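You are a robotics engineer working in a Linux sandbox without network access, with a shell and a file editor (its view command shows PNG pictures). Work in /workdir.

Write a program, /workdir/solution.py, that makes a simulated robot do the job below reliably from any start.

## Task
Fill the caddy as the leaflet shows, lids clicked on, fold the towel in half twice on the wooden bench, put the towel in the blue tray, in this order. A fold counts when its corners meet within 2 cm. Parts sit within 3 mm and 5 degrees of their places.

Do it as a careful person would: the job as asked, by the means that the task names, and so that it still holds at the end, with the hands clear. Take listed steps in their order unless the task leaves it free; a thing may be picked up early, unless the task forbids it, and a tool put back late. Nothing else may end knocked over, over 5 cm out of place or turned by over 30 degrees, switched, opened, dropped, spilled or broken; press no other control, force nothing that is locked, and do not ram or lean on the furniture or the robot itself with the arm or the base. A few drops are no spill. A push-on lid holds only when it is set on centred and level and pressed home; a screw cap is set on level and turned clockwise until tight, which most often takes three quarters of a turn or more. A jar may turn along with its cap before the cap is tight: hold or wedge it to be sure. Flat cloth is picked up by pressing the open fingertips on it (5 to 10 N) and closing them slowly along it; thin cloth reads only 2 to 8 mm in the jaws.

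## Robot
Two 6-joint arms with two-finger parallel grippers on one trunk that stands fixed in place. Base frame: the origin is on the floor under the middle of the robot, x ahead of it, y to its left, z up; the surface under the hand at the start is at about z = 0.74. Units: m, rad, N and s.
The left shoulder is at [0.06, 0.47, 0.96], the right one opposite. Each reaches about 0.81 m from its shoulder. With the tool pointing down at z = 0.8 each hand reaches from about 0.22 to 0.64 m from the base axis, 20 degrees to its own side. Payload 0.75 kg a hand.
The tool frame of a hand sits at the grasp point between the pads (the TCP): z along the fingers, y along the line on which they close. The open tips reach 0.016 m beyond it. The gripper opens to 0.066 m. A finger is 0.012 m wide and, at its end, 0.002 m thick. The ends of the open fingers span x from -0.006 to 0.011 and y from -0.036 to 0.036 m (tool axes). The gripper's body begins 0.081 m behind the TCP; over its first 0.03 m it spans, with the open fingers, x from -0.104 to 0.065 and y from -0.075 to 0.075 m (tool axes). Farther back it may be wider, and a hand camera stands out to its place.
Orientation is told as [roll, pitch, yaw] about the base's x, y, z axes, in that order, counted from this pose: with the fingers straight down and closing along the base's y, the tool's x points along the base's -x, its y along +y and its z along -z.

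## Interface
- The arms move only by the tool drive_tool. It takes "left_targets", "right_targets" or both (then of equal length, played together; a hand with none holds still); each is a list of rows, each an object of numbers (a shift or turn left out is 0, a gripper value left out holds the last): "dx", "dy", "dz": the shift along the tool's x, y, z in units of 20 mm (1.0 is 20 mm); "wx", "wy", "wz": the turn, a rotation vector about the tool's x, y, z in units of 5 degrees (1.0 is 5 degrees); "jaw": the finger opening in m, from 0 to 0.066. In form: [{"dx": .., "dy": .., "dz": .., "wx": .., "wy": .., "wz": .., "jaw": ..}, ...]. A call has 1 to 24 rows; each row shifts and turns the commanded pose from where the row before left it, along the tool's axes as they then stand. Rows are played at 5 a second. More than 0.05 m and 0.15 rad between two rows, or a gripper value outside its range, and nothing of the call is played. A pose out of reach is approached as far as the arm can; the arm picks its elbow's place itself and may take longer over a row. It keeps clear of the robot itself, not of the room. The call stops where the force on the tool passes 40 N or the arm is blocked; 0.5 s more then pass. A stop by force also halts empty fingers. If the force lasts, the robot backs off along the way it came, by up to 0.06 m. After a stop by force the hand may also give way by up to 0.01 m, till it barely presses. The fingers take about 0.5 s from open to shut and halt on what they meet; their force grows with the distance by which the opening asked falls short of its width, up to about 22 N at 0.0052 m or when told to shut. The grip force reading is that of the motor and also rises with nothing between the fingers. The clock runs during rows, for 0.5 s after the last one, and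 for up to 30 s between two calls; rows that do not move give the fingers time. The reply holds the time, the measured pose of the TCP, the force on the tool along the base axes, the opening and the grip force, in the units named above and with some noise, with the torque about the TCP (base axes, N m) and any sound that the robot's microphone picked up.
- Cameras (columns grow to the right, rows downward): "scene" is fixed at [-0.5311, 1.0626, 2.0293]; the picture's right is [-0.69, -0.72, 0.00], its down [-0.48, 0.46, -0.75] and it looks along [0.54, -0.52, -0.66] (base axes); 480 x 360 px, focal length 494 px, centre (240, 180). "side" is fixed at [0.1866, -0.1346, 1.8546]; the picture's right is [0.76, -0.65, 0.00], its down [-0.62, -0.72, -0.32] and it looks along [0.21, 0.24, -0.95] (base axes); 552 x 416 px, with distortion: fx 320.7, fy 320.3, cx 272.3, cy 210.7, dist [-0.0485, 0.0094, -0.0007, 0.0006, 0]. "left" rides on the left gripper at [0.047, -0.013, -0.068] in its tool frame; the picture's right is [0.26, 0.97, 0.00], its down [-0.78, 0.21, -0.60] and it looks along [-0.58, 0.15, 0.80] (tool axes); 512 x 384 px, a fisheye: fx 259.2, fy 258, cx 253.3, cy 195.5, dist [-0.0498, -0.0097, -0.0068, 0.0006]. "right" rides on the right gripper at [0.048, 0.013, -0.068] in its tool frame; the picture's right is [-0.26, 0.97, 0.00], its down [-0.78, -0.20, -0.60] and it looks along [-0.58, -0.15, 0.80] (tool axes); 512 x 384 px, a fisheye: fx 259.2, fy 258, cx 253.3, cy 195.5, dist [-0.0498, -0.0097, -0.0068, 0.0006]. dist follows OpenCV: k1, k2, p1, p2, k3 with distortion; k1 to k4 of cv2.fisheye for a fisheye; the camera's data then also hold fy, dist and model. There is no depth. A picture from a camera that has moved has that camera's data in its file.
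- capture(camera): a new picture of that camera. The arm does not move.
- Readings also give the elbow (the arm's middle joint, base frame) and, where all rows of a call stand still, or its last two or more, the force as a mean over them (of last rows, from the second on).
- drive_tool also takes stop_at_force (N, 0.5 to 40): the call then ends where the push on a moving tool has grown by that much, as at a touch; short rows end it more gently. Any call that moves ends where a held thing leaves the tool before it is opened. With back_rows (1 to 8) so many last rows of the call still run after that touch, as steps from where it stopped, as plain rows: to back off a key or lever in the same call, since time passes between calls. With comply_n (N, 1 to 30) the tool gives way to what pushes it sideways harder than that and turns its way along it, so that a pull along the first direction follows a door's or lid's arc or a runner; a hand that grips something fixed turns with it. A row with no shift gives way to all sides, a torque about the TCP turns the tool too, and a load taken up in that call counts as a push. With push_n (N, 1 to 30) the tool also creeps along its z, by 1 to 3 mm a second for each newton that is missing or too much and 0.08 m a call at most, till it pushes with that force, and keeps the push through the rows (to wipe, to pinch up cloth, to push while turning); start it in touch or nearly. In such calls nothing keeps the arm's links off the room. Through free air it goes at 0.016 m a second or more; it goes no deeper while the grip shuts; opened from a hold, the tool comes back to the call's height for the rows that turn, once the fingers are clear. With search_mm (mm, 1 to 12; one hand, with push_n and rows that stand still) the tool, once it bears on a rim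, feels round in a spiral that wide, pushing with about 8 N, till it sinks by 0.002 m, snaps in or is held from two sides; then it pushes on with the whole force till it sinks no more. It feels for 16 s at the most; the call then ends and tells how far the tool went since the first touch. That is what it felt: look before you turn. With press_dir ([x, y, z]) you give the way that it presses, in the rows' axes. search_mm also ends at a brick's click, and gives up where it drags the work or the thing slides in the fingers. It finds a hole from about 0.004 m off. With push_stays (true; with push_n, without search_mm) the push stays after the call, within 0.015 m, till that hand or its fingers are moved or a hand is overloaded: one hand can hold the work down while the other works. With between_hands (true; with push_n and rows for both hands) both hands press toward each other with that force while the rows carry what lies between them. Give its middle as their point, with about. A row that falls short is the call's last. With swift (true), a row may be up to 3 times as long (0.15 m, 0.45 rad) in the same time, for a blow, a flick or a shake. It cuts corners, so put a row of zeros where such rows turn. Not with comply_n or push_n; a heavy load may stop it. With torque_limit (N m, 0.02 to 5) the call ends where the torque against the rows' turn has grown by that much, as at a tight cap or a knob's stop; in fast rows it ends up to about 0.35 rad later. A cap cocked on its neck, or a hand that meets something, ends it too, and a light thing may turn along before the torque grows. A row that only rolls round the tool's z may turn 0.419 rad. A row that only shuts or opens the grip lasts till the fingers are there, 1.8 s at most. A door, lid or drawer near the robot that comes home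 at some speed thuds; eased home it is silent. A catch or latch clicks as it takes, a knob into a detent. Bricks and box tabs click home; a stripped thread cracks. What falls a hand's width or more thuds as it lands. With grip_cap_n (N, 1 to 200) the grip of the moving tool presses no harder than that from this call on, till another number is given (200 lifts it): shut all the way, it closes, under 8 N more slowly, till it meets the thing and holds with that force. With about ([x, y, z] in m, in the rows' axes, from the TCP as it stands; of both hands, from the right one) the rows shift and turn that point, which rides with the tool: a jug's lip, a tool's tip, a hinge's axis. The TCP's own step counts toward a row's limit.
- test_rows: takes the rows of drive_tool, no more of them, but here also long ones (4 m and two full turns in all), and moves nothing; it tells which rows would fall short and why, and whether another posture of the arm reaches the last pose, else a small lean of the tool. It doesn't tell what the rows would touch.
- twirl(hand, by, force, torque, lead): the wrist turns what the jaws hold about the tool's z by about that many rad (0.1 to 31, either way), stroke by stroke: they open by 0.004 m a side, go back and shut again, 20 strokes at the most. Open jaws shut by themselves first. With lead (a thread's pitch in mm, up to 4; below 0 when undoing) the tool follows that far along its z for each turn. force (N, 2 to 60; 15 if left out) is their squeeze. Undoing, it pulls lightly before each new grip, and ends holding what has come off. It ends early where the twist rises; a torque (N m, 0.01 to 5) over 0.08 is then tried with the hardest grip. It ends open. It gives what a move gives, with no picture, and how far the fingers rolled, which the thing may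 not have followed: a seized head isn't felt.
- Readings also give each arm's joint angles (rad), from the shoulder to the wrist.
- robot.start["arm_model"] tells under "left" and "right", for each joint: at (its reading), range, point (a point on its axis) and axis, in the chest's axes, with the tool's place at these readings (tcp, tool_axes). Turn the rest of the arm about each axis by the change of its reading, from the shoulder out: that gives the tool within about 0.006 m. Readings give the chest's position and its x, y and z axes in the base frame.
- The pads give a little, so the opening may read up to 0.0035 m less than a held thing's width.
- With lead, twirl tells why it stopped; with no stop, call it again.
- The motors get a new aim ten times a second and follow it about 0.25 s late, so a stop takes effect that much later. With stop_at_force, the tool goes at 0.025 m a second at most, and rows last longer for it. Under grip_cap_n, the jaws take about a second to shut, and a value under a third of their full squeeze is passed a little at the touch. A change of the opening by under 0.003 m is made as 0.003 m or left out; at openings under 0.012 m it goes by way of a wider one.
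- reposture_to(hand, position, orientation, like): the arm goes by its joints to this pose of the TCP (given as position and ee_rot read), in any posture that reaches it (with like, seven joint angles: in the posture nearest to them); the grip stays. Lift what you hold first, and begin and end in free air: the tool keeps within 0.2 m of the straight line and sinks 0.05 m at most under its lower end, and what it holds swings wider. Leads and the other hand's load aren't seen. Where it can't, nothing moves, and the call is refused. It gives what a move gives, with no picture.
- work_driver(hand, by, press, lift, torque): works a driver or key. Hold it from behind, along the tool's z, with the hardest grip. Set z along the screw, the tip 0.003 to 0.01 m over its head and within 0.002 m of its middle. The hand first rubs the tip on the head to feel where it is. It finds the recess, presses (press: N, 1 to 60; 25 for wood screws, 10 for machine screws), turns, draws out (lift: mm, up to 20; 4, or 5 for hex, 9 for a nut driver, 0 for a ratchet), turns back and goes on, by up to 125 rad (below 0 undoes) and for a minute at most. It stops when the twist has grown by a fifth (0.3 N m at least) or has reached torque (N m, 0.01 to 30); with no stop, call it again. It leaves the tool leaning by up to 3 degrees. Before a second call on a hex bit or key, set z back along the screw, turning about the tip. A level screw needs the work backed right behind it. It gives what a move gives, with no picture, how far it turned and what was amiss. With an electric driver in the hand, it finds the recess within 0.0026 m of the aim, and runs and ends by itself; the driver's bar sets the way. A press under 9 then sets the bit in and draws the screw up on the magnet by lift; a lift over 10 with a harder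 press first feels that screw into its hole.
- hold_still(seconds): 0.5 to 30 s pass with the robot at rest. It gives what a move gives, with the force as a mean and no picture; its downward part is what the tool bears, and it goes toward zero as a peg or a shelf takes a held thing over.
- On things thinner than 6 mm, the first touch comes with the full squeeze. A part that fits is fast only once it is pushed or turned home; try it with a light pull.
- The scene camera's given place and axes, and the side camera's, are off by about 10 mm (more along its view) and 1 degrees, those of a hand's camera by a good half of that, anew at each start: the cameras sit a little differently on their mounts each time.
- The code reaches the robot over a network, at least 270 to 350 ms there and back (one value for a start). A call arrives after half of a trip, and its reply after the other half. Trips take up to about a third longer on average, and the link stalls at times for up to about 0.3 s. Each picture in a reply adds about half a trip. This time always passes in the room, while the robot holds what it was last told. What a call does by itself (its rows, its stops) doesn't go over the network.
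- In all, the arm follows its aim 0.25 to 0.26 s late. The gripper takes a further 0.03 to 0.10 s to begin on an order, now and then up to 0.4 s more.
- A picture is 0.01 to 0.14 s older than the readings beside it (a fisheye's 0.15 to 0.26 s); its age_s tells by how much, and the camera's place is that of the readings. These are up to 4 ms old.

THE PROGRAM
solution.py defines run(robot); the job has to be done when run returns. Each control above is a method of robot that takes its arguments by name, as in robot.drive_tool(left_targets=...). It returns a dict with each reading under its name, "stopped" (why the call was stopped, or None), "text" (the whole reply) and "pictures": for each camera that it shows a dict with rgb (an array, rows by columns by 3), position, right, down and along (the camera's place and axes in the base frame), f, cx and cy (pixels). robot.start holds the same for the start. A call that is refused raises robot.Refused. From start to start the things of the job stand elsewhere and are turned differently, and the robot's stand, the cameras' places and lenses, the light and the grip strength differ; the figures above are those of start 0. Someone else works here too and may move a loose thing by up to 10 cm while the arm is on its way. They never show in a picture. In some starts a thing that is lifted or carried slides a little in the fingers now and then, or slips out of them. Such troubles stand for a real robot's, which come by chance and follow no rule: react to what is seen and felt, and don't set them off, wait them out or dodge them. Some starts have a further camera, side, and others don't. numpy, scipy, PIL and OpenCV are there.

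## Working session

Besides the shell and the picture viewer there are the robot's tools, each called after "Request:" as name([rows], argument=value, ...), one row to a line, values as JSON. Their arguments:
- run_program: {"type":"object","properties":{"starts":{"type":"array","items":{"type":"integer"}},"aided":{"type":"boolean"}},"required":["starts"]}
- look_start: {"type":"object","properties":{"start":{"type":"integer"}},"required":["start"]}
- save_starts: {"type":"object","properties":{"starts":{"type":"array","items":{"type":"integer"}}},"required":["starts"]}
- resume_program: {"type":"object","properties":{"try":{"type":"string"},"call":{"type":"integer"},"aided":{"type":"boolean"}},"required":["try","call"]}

Start 0 reads:
t: 0.0
left_position: [0.3234, 0.4087, 0.9899]
left_ee_rot: [0.002, 0.014, -0.004]
left_contact_force: [-0.2, -1.4, -0.7]
left_ft_torque: [0.03, 0.03, 0.01]
left_opening: 0.0661
left_gripper_force: 0.1
left_joint angles: [0.227, -0.251, 0.0, 2.077, 0.002, 1.332, 0.223]
left_elbow: [0.0439, 0.4741, 1.2648]
right_position: [0.2853, 0.0232, 0.9916]
right_ee_rot: [-0.021, 0.012, 0.006]
right_contact_force: [0.7, 1.3, 0.8]
right_ft_torque: [0.01, 0.0, 0.0]
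right_opening: 0.0661
right_gripper_force: 0.1
right_joint angles: [1.141, 0.78, 0.0, 0.592, 0.002, 1.796, 1.133]
right_elbow: [0.165, -0.2398, 1.132]
chest position: [0.0002, 0.0001, 0.9598]
chest axes: [[1.0, -0.0004, 0.0], [0.0004, 1.0, 0.0], [0.0, 0.0, 1.0]]
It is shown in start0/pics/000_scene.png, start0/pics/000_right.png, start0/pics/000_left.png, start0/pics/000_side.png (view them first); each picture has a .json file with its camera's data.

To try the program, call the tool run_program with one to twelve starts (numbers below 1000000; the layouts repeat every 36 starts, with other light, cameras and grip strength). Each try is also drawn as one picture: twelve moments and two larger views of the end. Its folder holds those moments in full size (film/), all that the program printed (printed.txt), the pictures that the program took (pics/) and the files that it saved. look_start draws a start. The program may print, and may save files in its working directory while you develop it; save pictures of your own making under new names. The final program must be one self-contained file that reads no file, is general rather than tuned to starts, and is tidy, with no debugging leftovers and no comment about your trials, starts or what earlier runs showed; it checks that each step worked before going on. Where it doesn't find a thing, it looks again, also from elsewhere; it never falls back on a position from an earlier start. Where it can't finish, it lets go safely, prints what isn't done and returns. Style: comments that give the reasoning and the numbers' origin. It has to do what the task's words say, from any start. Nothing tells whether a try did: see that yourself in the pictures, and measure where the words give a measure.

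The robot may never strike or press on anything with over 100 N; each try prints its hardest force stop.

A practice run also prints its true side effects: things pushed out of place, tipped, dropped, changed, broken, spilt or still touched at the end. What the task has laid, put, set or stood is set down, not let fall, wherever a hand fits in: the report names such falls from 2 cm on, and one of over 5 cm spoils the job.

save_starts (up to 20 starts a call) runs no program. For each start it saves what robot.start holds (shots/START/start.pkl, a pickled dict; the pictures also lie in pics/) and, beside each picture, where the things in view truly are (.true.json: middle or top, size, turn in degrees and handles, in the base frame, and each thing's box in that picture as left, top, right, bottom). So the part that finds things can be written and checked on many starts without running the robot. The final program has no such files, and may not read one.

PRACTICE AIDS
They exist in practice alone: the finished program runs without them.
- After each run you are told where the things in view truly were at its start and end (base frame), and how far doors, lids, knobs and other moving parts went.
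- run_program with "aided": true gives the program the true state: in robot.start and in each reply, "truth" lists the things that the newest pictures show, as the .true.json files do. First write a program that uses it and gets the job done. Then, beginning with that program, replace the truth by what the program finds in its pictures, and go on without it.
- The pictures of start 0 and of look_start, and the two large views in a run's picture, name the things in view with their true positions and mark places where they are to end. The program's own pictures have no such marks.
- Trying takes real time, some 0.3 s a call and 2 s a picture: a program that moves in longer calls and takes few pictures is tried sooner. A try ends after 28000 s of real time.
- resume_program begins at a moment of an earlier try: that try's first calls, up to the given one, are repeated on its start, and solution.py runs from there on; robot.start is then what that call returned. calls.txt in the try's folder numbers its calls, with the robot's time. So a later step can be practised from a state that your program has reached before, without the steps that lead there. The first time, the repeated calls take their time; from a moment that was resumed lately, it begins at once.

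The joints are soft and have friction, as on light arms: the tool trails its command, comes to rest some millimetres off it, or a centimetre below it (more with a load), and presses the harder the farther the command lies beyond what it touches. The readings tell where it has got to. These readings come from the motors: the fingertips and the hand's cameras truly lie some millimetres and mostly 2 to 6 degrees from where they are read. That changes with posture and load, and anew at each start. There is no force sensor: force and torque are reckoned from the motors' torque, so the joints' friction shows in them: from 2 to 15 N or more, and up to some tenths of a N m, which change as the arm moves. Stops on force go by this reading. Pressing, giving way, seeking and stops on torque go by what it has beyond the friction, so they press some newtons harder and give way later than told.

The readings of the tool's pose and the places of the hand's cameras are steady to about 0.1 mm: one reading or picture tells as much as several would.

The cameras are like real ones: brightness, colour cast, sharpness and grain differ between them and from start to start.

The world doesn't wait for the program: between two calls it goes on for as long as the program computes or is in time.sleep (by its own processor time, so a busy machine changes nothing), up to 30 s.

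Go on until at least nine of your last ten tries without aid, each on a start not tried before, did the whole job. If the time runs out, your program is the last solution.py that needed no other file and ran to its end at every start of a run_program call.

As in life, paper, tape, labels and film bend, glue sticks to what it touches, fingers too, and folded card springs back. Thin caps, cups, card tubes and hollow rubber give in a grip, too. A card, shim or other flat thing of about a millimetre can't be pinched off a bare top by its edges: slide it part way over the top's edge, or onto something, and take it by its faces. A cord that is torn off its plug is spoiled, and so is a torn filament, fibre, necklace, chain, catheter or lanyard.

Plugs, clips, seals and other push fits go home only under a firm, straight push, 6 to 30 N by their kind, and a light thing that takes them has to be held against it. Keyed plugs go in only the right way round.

```bash
cd /workdir; ls -laR . | head -60; nproc; free -g; python3 -c "import sys, numpy, scipy, cv2, PIL; print(sys.version, numpy.__version__, scipy.__version__, cv2.__version__, PIL.__version__)"
```

```text
.:
total 16
drwxr-xr-x  4 agent agent 4096 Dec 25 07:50 .
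drwxr-xr-x 22 root  root  4096 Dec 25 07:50 ..
drwxr-xr-x  2 agent agent 4096 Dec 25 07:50 pics
drwxr-xr-x  3 agent agent 4096 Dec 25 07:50 start0

./pics:
total 8
drwxr-xr-x 2 agent agent 4096 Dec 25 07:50 .
drwxr-xr-x 4 agent agent 4096 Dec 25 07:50 ..

./start0:
total 12
drwxr-xr-x 3 agent agent 4096 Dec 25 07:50 .
drwxr-xr-x 4 agent agent 4096 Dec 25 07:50 ..
drwxr-xr-x 2 agent agent 4096 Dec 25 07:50 pics

./start0/pics:
total 1156
drwxr-xr-x 2 agent agent   4096 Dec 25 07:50 .
drwxr-xr-x 3 agent agent   4096 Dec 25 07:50 ..
-rw-r--r-- 1 agent agent    275 Jan  1  1970 000_left.json
-rw-r--r-- 1 agent agent 257527 Jan  1  1970 000_left.png
-rw-r--r-- 1 agent agent    277 Jan  1  1970 000_right.json
-rw-r--r-- 1 agent agent 304092 Jan  1  1970 000_right.png
-rw-r--r-- 1 agent agent    200 Jan  1  1970 000_scene.json
-rw-r--r-- 1 agent agent 257825 Jan  1  1970 000_scene.png
-rw-r--r-- 1 agent agent    278 Jan  1  1970 000_side.json
-rw-r--r-- 1 agent agent 335785 Jan  1  1970 000_side.png
2
               total        used        free      shared  buff/cache   available
Mem:               3           0           3           0           0           3
Swap:              0           0           0
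3.13.15 (main, Aug  5 2026, 12:25:43) [GCC 15.3.0] 2.3.5 1.16.1 4.12.0 12.3.0
```

View /workdir/start0/pics/000_scene.png

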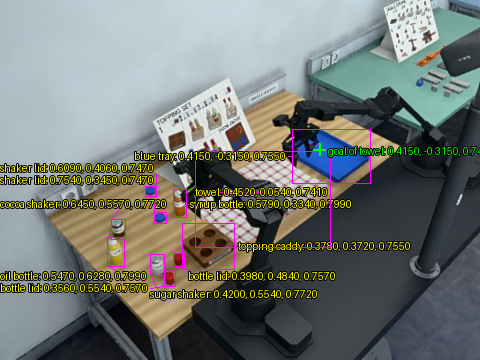

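View /workdir/start0/pics/000_side.png

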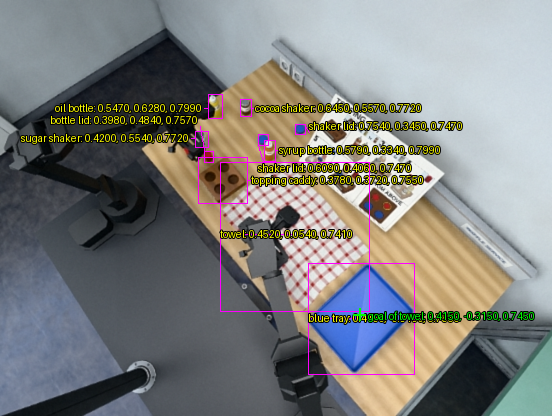

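View /workdir/start0/pics/000_left.png

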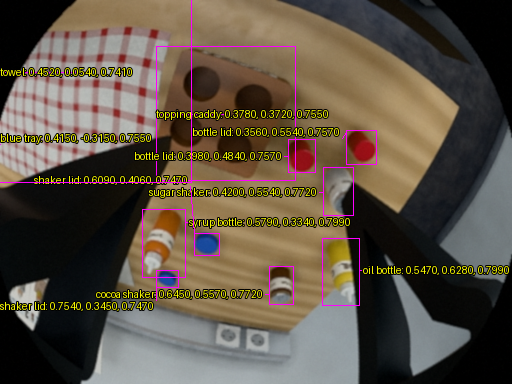

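View /workdir/start0/pics/000_right.png

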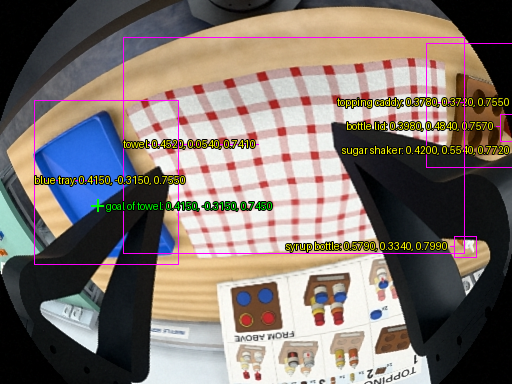

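Request:
save_starts(starts=[0,1,2,3,4,5,6,7,8,9,10,11,12,13,14,15,16,17])

```text
shots/0: start.pkl, pics/000_scene.true.json, pics/000_right.true.json, pics/000_left.true.json, pics/000_side.true.json
shots/1: start.pkl, pics/000_scene.true.json, pics/000_right.true.json, pics/000_left.true.json, pics/000_side.true.json
shots/2: start.pkl, pics/000_scene.true.json, pics/000_right.true.json, pics/000_left.true.json, pics/000_side.true.json
shots/3: start.pkl, pics/000_scene.true.json, pics/000_right.true.json, pics/000_left.true.json, pics/000_side.true.json
shots/4: start.pkl, pics/000_scene.true.json, pics/000_right.true.json, pics/000_left.true.json, pics/000_side.true.json
shots/5: start.pkl, pics/000_scene.true.json, pics/000_right.true.json, pics/000_left.true.json, pics/000_side.true.json
shots/6: start.pkl, pics/000_scene.true.json, pics/000_right.true.json, pics/000_left.true.json, pics/000_side.true.json
shots/7: start.pkl, pics/000_scene.true.json, pics/000_right.true.json, pics/000_left.true.json, pics/000_side.true.json
shots/8: start.pkl, pics/000_scene.true.json, pics/000_right.true.json, pics/000_left.true.json, pics/000_side.true.json
shots/9: start.pkl, pics/000_scene.true.json, pics/000_right.true.json, pics/000_left.true.json, pics/000_side.true.json
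shots/10: start.pkl, pics/000_scene.true.json, pics/000_right.true.json, pics/000_left.true.json, pics/000_side.true.json
shots/11: start.pkl, pics/000_scene.true.json, pics/000_right.true.json, pics/000_left.true.json, pics/000_side.true.json
shots/12: start.pkl, pics/000_scene.true.json, pics/000_right.true.json, pics/000_left.true.json, pics/000_side.true.json
shots/13: start.pkl, pics/000_scene.true.json, pics/000_right.true.json, pics/000_left.true.json, pics/000_side.true.json
shots/14: start.pkl, pics/000_scene.true.json, pics/000_right.true.json, pics/000_left.true.json, pics/000_side.true.json
shots/15: start.pkl, pics/000_scene.true.json, pics/000_right.true.json, pics/000_left.true.json, pics/000_side.true.json
shots/16: start.pkl, pics/000_scene.true.json, pics/000_right.true.json, pics/000_left.true.json, pics/000_side.true.json
shots/17: start.pkl, pics/000_scene.true.json, pics/000_right.true.json, pics/000_left.true.json, pics/000_side.true.json
```

```bash
cd /workdir; cat start0/pics/*.json; ls shots shots/0 shots/0/pics; cat shots/0/pics/*scene.true.json
```

```text
{"position": [0.2769, 0.396, 1.0591], "right": [-0.2513, 0.9679, 0.0048], "down": [0.7855, 0.2011, 0.5853], "along": [0.5656, 0.1508, -0.8109], "f": 259.2, "cx": 253.3, "cy": 195.5, "fy": 258.0, "dist": [-0.0498, -0.0097, -0.0068, 0.0006], "model": "fisheye", "age_s": 0.253}{"position": [0.2398, 0.0371, 1.0602], "right": [0.2495, 0.968, -0.0243], "down": [0.7841, -0.1872, 0.5917], "along": [0.5683, -0.1667, -0.8058], "f": 259.2, "cx": 253.3, "cy": 195.5, "fy": 258.0, "dist": [-0.0498, -0.0097, -0.0068, 0.0006], "model": "fisheye", "age_s": 0.164}{"position": [-0.5311, 1.0626, 2.0293], "right": [-0.6943, -0.7197, 0.0], "down": [-0.4773, 0.4604, -0.7485], "along": [0.5387, -0.5197, -0.6631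], "f": 494.5, "cx": 240.0, "cy": 180.0, "age_s": 0.045}{"position": [0.1866, -0.1346, 1.8546], "right": [0.7569, -0.6536, 0.0], "down": [-0.6184, -0.7162, -0.3234], "along": [0.2114, 0.2448, -0.9463], "f": 320.7, "cx": 272.3, "cy": 210.7, "fy": 320.3, "dist": [-0.0485, 0.0094, -0.0007, 0.0006, 0], "model": "radial", "age_s": 0.025}shots:
0
1
10
11
12
13
14
15
16
17
2
3
4
5
6
7
8
9

shots/0:
pics
start.pkl

shots/0/pics:
000_left.json
000_left.png
000_left.true.json
000_right.json
000_right.png
000_right.true.json
000_scene.json
000_scene.png
000_scene.true.json
000_side.json
000_side.png
000_side.true.json
{"time_s": 0.0, "things": [{"name": "topping caddy", "centre": [0.378, 0.372, 0.755], "size": [0.132, 0.132, 0.03], "yaw": -93.0, "tilt": 0, "foot_top_z": [0.74, 0.77], "box": [182, 223, 234, 269]}, {"name": "syrup bottle", "centre": [0.579, 0.334, 0.799], "size": [0.04, 0.04, 0.118], "yaw": -173.0, "tilt": 0, "foot_top_z": [0.74, 0.858], "box": [173, 189, 186, 217]}, {"name": "oil bottle", "centre": [0.547, 0.628, 0.799], "size": [0.04, 0.04, 0.118], "yaw": -78.0, "tilt": 0, "foot_top_z": [0.74, 0.858], "box": [107, 237, 124, 266]}, {"name": "sugar shaker", "centre": [0.42, 0.554, 0.772], "size": [0.04, 0.04, 0.064], "yaw": -99.0, "tilt": 0, "foot_top_z": [0.74, 0.804], "box": [150, 254, 164, 275]}, {"name": "cocoa shaker", "centre": [0.645, 0.557, 0.772], "size": [0.04, 0.04, 0.064], "yaw": 7.0, "tilt": 0, "foot_top_z": [0.74, 0.804], "box": [111, 219, 125, 239]}, {"name": "bottle lid", "centre": [0.398, 0.484, 0.757], "size": [0.031, 0.031, 0.034], "yaw": -155.0, "tilt": 0, "foot_top_z": [0.74, 0.774], "box": [173, 253, 184, 266]}, {"name": "bottle lid", "centre": [0.356, 0.554, 0.757], "size": [0.031, 0.031, 0.034], "yaw": 43.0, "tilt": 0, "foot_top_z": [0.74, 0.774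], "box": [164, 271, 175, 286]}, {"name": "shaker lid", "centre": [0.754, 0.345, 0.747], "size": [0.041, 0.041, 0.014], "yaw": -170.0, "tilt": 0, "foot_top_z": [0.74, 0.754], "box": [145, 186, 156, 196]}, {"name": "shaker lid", "centre": [0.609, 0.406, 0.747], "size": [0.041, 0.041, 0.014], "yaw": -11.0, "tilt": 0, "foot_top_z": [0.74, 0.754], "box": [154, 212, 166, 223]}, {"name": "towel", "centre": [0.452, 0.054, 0.741], "corners": [[0.286, -0.179, 0.741], [0.604, -0.183, 0.741], [0.611, 0.279, 0.741], [0.294, 0.282, 0.743]], "top_z": 0.743, "own_corners": [[0.286, -0.179, 0.741], [0.604, -0.183, 0.741], [0.611, 0.279, 0.741], [0.294, 0.282, 0.743]], "lies_open": 1.0, "box": [195, 151, 330, 247]}, {"name": "wooden bench", "top": [0.56, 0.05, 0.74], "size": [1.28, 0.66], "yaw": -90.0}, {"name": "blue tray", "top": [0.415, -0.315, 0.745], "size": [0.206, 0.276], "yaw": -90.0}, {"name": "blue tray", "centre": [0.415, -0.315, 0.755], "size": [0.216, 0.286, 0.03], "yaw": -90.0, "tilt": 0, "foot_top_z": [0.74, 0.77], "box": [292, 129, 370, 183]}]}
```

Request:
save_starts(starts=[18,19,20,21,22,23,24,25,26,27,28,29,30,31,32,33,34,35])

```text
shots/18: start.pkl, pics/000_scene.true.json, pics/000_right.true.json, pics/000_left.true.json, pics/000_side.true.json
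shots/19: start.pkl, pics/000_scene.true.json, pics/000_right.true.json, pics/000_left.true.json, pics/000_side.true.json
shots/20: start.pkl, pics/000_scene.true.json, pics/000_right.true.json, pics/000_left.true.json, pics/000_side.true.json
shots/21: start.pkl, pics/000_scene.true.json, pics/000_right.true.json, pics/000_left.true.json, pics/000_side.true.json
shots/22: start.pkl, pics/000_scene.true.json, pics/000_right.true.json, pics/000_left.true.json, pics/000_side.true.json
shots/23: start.pkl, pics/000_scene.true.json, pics/000_right.true.json, pics/000_left.true.json, pics/000_side.true.json
shots/24: start.pkl, pics/000_scene.true.json, pics/000_right.true.json, pics/000_left.true.json, pics/000_side.true.json
shots/25: start.pkl, pics/000_scene.true.json, pics/000_right.true.json, pics/000_left.true.json, pics/000_side.true.json
shots/26: start.pkl, pics/000_scene.true.json, pics/000_right.true.json, pics/000_left.true.json, pics/000_side.true.json
shots/27: start.pkl, pics/000_scene.true.json, pics/000_right.true.json, pics/000_left.true.json, pics/000_side.true.json
shots/28: start.pkl, pics/000_scene.true.json, pics/000_right.true.json, pics/000_left.true.json, pics/000_side.true.json
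shots/29: start.pkl, pics/000_scene.true.json, pics/000_right.true.json, pics/000_left.true.json, pics/000_side.true.json
shots/30: start.pkl, pics/000_scene.true.json, pics/000_right.true.json, pics/000_left.true.json, pics/000_side.true.json
shots/31: start.pkl, pics/000_scene.true.json, pics/000_right.true.json, pics/000_left.true.json, pics/000_side.true.json
shots/32: start.pkl, pics/000_scene.true.json, pics/000_right.true.json, pics/000_left.true.json, pics/000_side.true.json
shots/33: start.pkl, pics/000_scene.true.json, pics/000_right.true.json, pics/000_left.true.json, pics/000_side.true.json
shots/34: start.pkl, pics/000_scene.true.json, pics/000_right.true.json, pics/000_left.true.json, pics/000_side.true.json
shots/35: start.pkl, pics/000_scene.true.json, pics/000_right.true.json, pics/000_left.true.json, pics/000_side.true.json
```

```bash
cd /workdir; python3 -c "
import pickle, numpy as np
np.set_printoptions(precision=4, suppress=True)
s=pickle.load(open('shots/0/start.pkl','rb'))
for k,v in s.items():
    if k=='pictures':
        for c,p in v.items(): print(c,{a:(b.shape if a=='rgb' else b) for a,b in p.items()})
    else: print(k,repr(v))
"
mkdir -p view; python3 -c "
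import cv2
for c in ['scene','side','left','right']:
    im=cv2.imread(f'shots/0/pics/000_{c}.png'); cv2.imwrite(f'view/0_{c}.png',cv2.resize(im,None,fx=2.5,fy=2.5,interpolation=cv2.INTER_CUBIC))
"
```

```text
stopped None
text 't: 0.0\nleft_position: [0.3234, 0.4087, 0.9899]\nleft_ee_rot: [0.002, 0.014, -0.004]\nleft_contact_force: [-0.2, -1.4, -0.7]\nleft_ft_torque: [0.03, 0.03, 0.01]\nleft_opening: 0.0661\nleft_gripper_force: 0.1\nleft_joint angles: [0.227, -0.251, 0.0, 2.077, 0.002, 1.332, 0.223]\nleft_elbow: [0.0439, 0.4741, 1.2648]\nright_position: [0.2853, 0.0232, 0.9916]\nright_ee_rot: [-0.021, 0.012, 0.006]\nright_contact_force: [0.7, 1.3, 0.8]\nright_ft_torque: [0.01, 0.0, 0.0]\nright_opening: 0.0661\nright_gripper_force: 0.1\nright_joint angles: [1.141, 0.78, 0.0, 0.592, 0.002, 1.796, 1.133]\nright_elbow: [0.165, -0.2398, 1.132]\nchest position: [0.0002, 0.0001, 0.9598]\nchest axes: [[1.0, -0.0004, 0.0], [0.0004, 1.0, 0.0], [0.0, 0.0, 1.0]]'
t 0.0
left_position [0.3234, 0.4087, 0.9899]
left_ee_rot [0.002, 0.014, -0.004]
left_contact_force [-0.2, -1.4, -0.7]
left_ft_torque [0.03, 0.03, 0.01]
left_opening 0.0661
left_gripper_force 0.1
left_joint angles [0.227, -0.251, 0.0, 2.077, 0.002, 1.332, 0.223]
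left_elbow [0.0439, 0.4741, 1.2648]
right_position [0.2853, 0.0232, 0.9916]
right_ee_rot [-0.021, 0.012, 0.006]
right_contact_force [0.7, 1.3, 0.8]
right_ft_torque [0.01, 0.0, 0.0]
right_opening 0.0661
right_gripper_force 0.1
right_joint angles [1.141, 0.78, 0.0, 0.592, 0.002, 1.796, 1.133]
right_elbow [0.165, -0.2398, 1.132]
chest position [0.0002, 0.0001, 0.9598]
chest axes [[1.0, -0.0004, 0.0], [0.0004, 1.0, 0.0], [0.0, 0.0, 1.0]]
scene {'position': array([-0.5311,  1.0626,  2.0293]), 'right': array([-0.6943, -0.7197,  0.    ]), 'down': array([-0.4773,  0.4604, -0.7485]), 'along': array([ 0.5387, -0.5197, -0.6631]), 'f': 494.5, 'cx': 240.0, 'cy': 180.0, 'age_s': 0.045, 'rgb': (360, 480, 3)}
right {'position': array([0.2398, 0.0371, 1.0602]), 'right': array([ 0.2495,  0.968 , -0.0243]), 'down': array([ 0.7841, -0.1872,  0.5917]), 'along': array([ 0.5683, -0.1667, -0.8058]), 'f': 259.2, 'cx': 253.3, 'cy': 195.5, 'fy': 258.0, 'dist': array([-0.0498, -0.0097, -0.0068,  0.0006]), 'model': 'fisheye', 'age_s': 0.164, 'rgb': (384, 512, 3)}
left {'position': array([0.2769, 0.396 , 1.0591]), 'right': array([-0.2513,  0.9679,  0.0048]), 'down': array([0.7855, 0.2011, 0.5853]), 'along': array([ 0.5656,  0.1508, -0.8109]), 'f': 259.2, 'cx': 253.3, 'cy': 195.5, 'fy': 258.0, 'dist': array([-0.0498, -0.0097, -0.0068,  0.0006]), 'model': 'fisheye', 'age_s': 0.253, 'rgb': (384, 512, 3)}
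side {'position': array([ 0.1866, -0.1346,  1.8546]), 'right': array([ 0.7569, -0.6536,  0.    ]), 'down': array([-0.6184, -0.7162, -0.3234]), 'along': array([ 0.2114,  0.2448, -0.9463]), 'f': 320.7, 'cx': 272.3, 'cy': 210.7, 'fy': 320.3, 'dist': array([-0.0485,  0.0094, -0.0007,  0.0006,  0.    ]), 'model': 'radial', 'age_s': 0.025, 'rgb': (416, 552, 3)}
arm_model {'left': {'at': [0.22759, -0.25168, 0.00017, 2.07764, 0.00192, 1.33116, 0.22305], 'range': [[-3.05433, 3.05433], [-1.81514, 1.22173], [0.0, 0.0], [0.03491, 3.10669], [-3.05433, 3.05433], [-1.8326, 2.19911], [-3.05433, 3.05433]], 'point': [[0.06, 0.47, -0.048], [0.06, 0.47, 0.0], [0.06, 0.47, 0.0], [0.0434, 0.4738, 0.3054], [0.2319, 0.4302, 0.2549], [0.3262, 0.4084, 0.2297], [0.3246, 0.4085, 0.1249]], 'axis': [[0.0, 0.0, -1.0], [0.2256, 0.9742, 0.0], [0.0, 0.0, 0.0], [0.2256, 0.9742, 0.0], [-0.9427, 0.2183, 0.2524], [0.2251, 0.9743, -0.0019], [0.0156, -0.0017, 0.9999]], 'slides': [False, False, False, False, False, False, False], 'tcp': [0.3232, 0.4087, 0.03], 'tool_axes': [[-0.9999, 0.0032, 0.0148], [0.0033, 1.0, 0.0016], [-0.0148, 0.0017, -0.9999]]}, 'right': {'at': [1.14162, 0.77929, 0.0, 0.59079, 0.00244, 1.79594, 1.13342], 'range': [[-3.05433, 3.05433], [-1.81514, 1.22173], [0.0, 0.0], [0.03491, 3.10669], [-3.05433, 3.05433], [-1.8326, 2.19911], [-3.05433, 3.05433]], 'point': [[0.06, -0.47, -0.0481], [0.06, -0.47, 0.0], [0.06, -0.47, 0.0], [0.1654, -0.2398, 0.1716], [0.2469, -0.0615, 0.2114], [0.2877, 0.0276, 0.2314], [0.2864, 0.0253, 0.1267]], 'axis': [[0.0, 0.0, 1.0], [-0.9093, 0.4161, 0.0], [0.0, 0.0, 0.0], [-0.9093, 0.4161, 0.0], [0.4077, 0.8911, 0.1993], [-0.9095, 0.4157, 0.0024], [-0.0123, -0.0212, -0.9997]], 'slides': [False, False, False, False, False, False, False], 'tcp': [0.2853, 0.0233, 0.0317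], 'tool_axes': [[-0.9999, -0.0079, 0.0117], [-0.0081, 0.9997, -0.0211], [-0.0115, -0.0212, -0.9997]]}}
```

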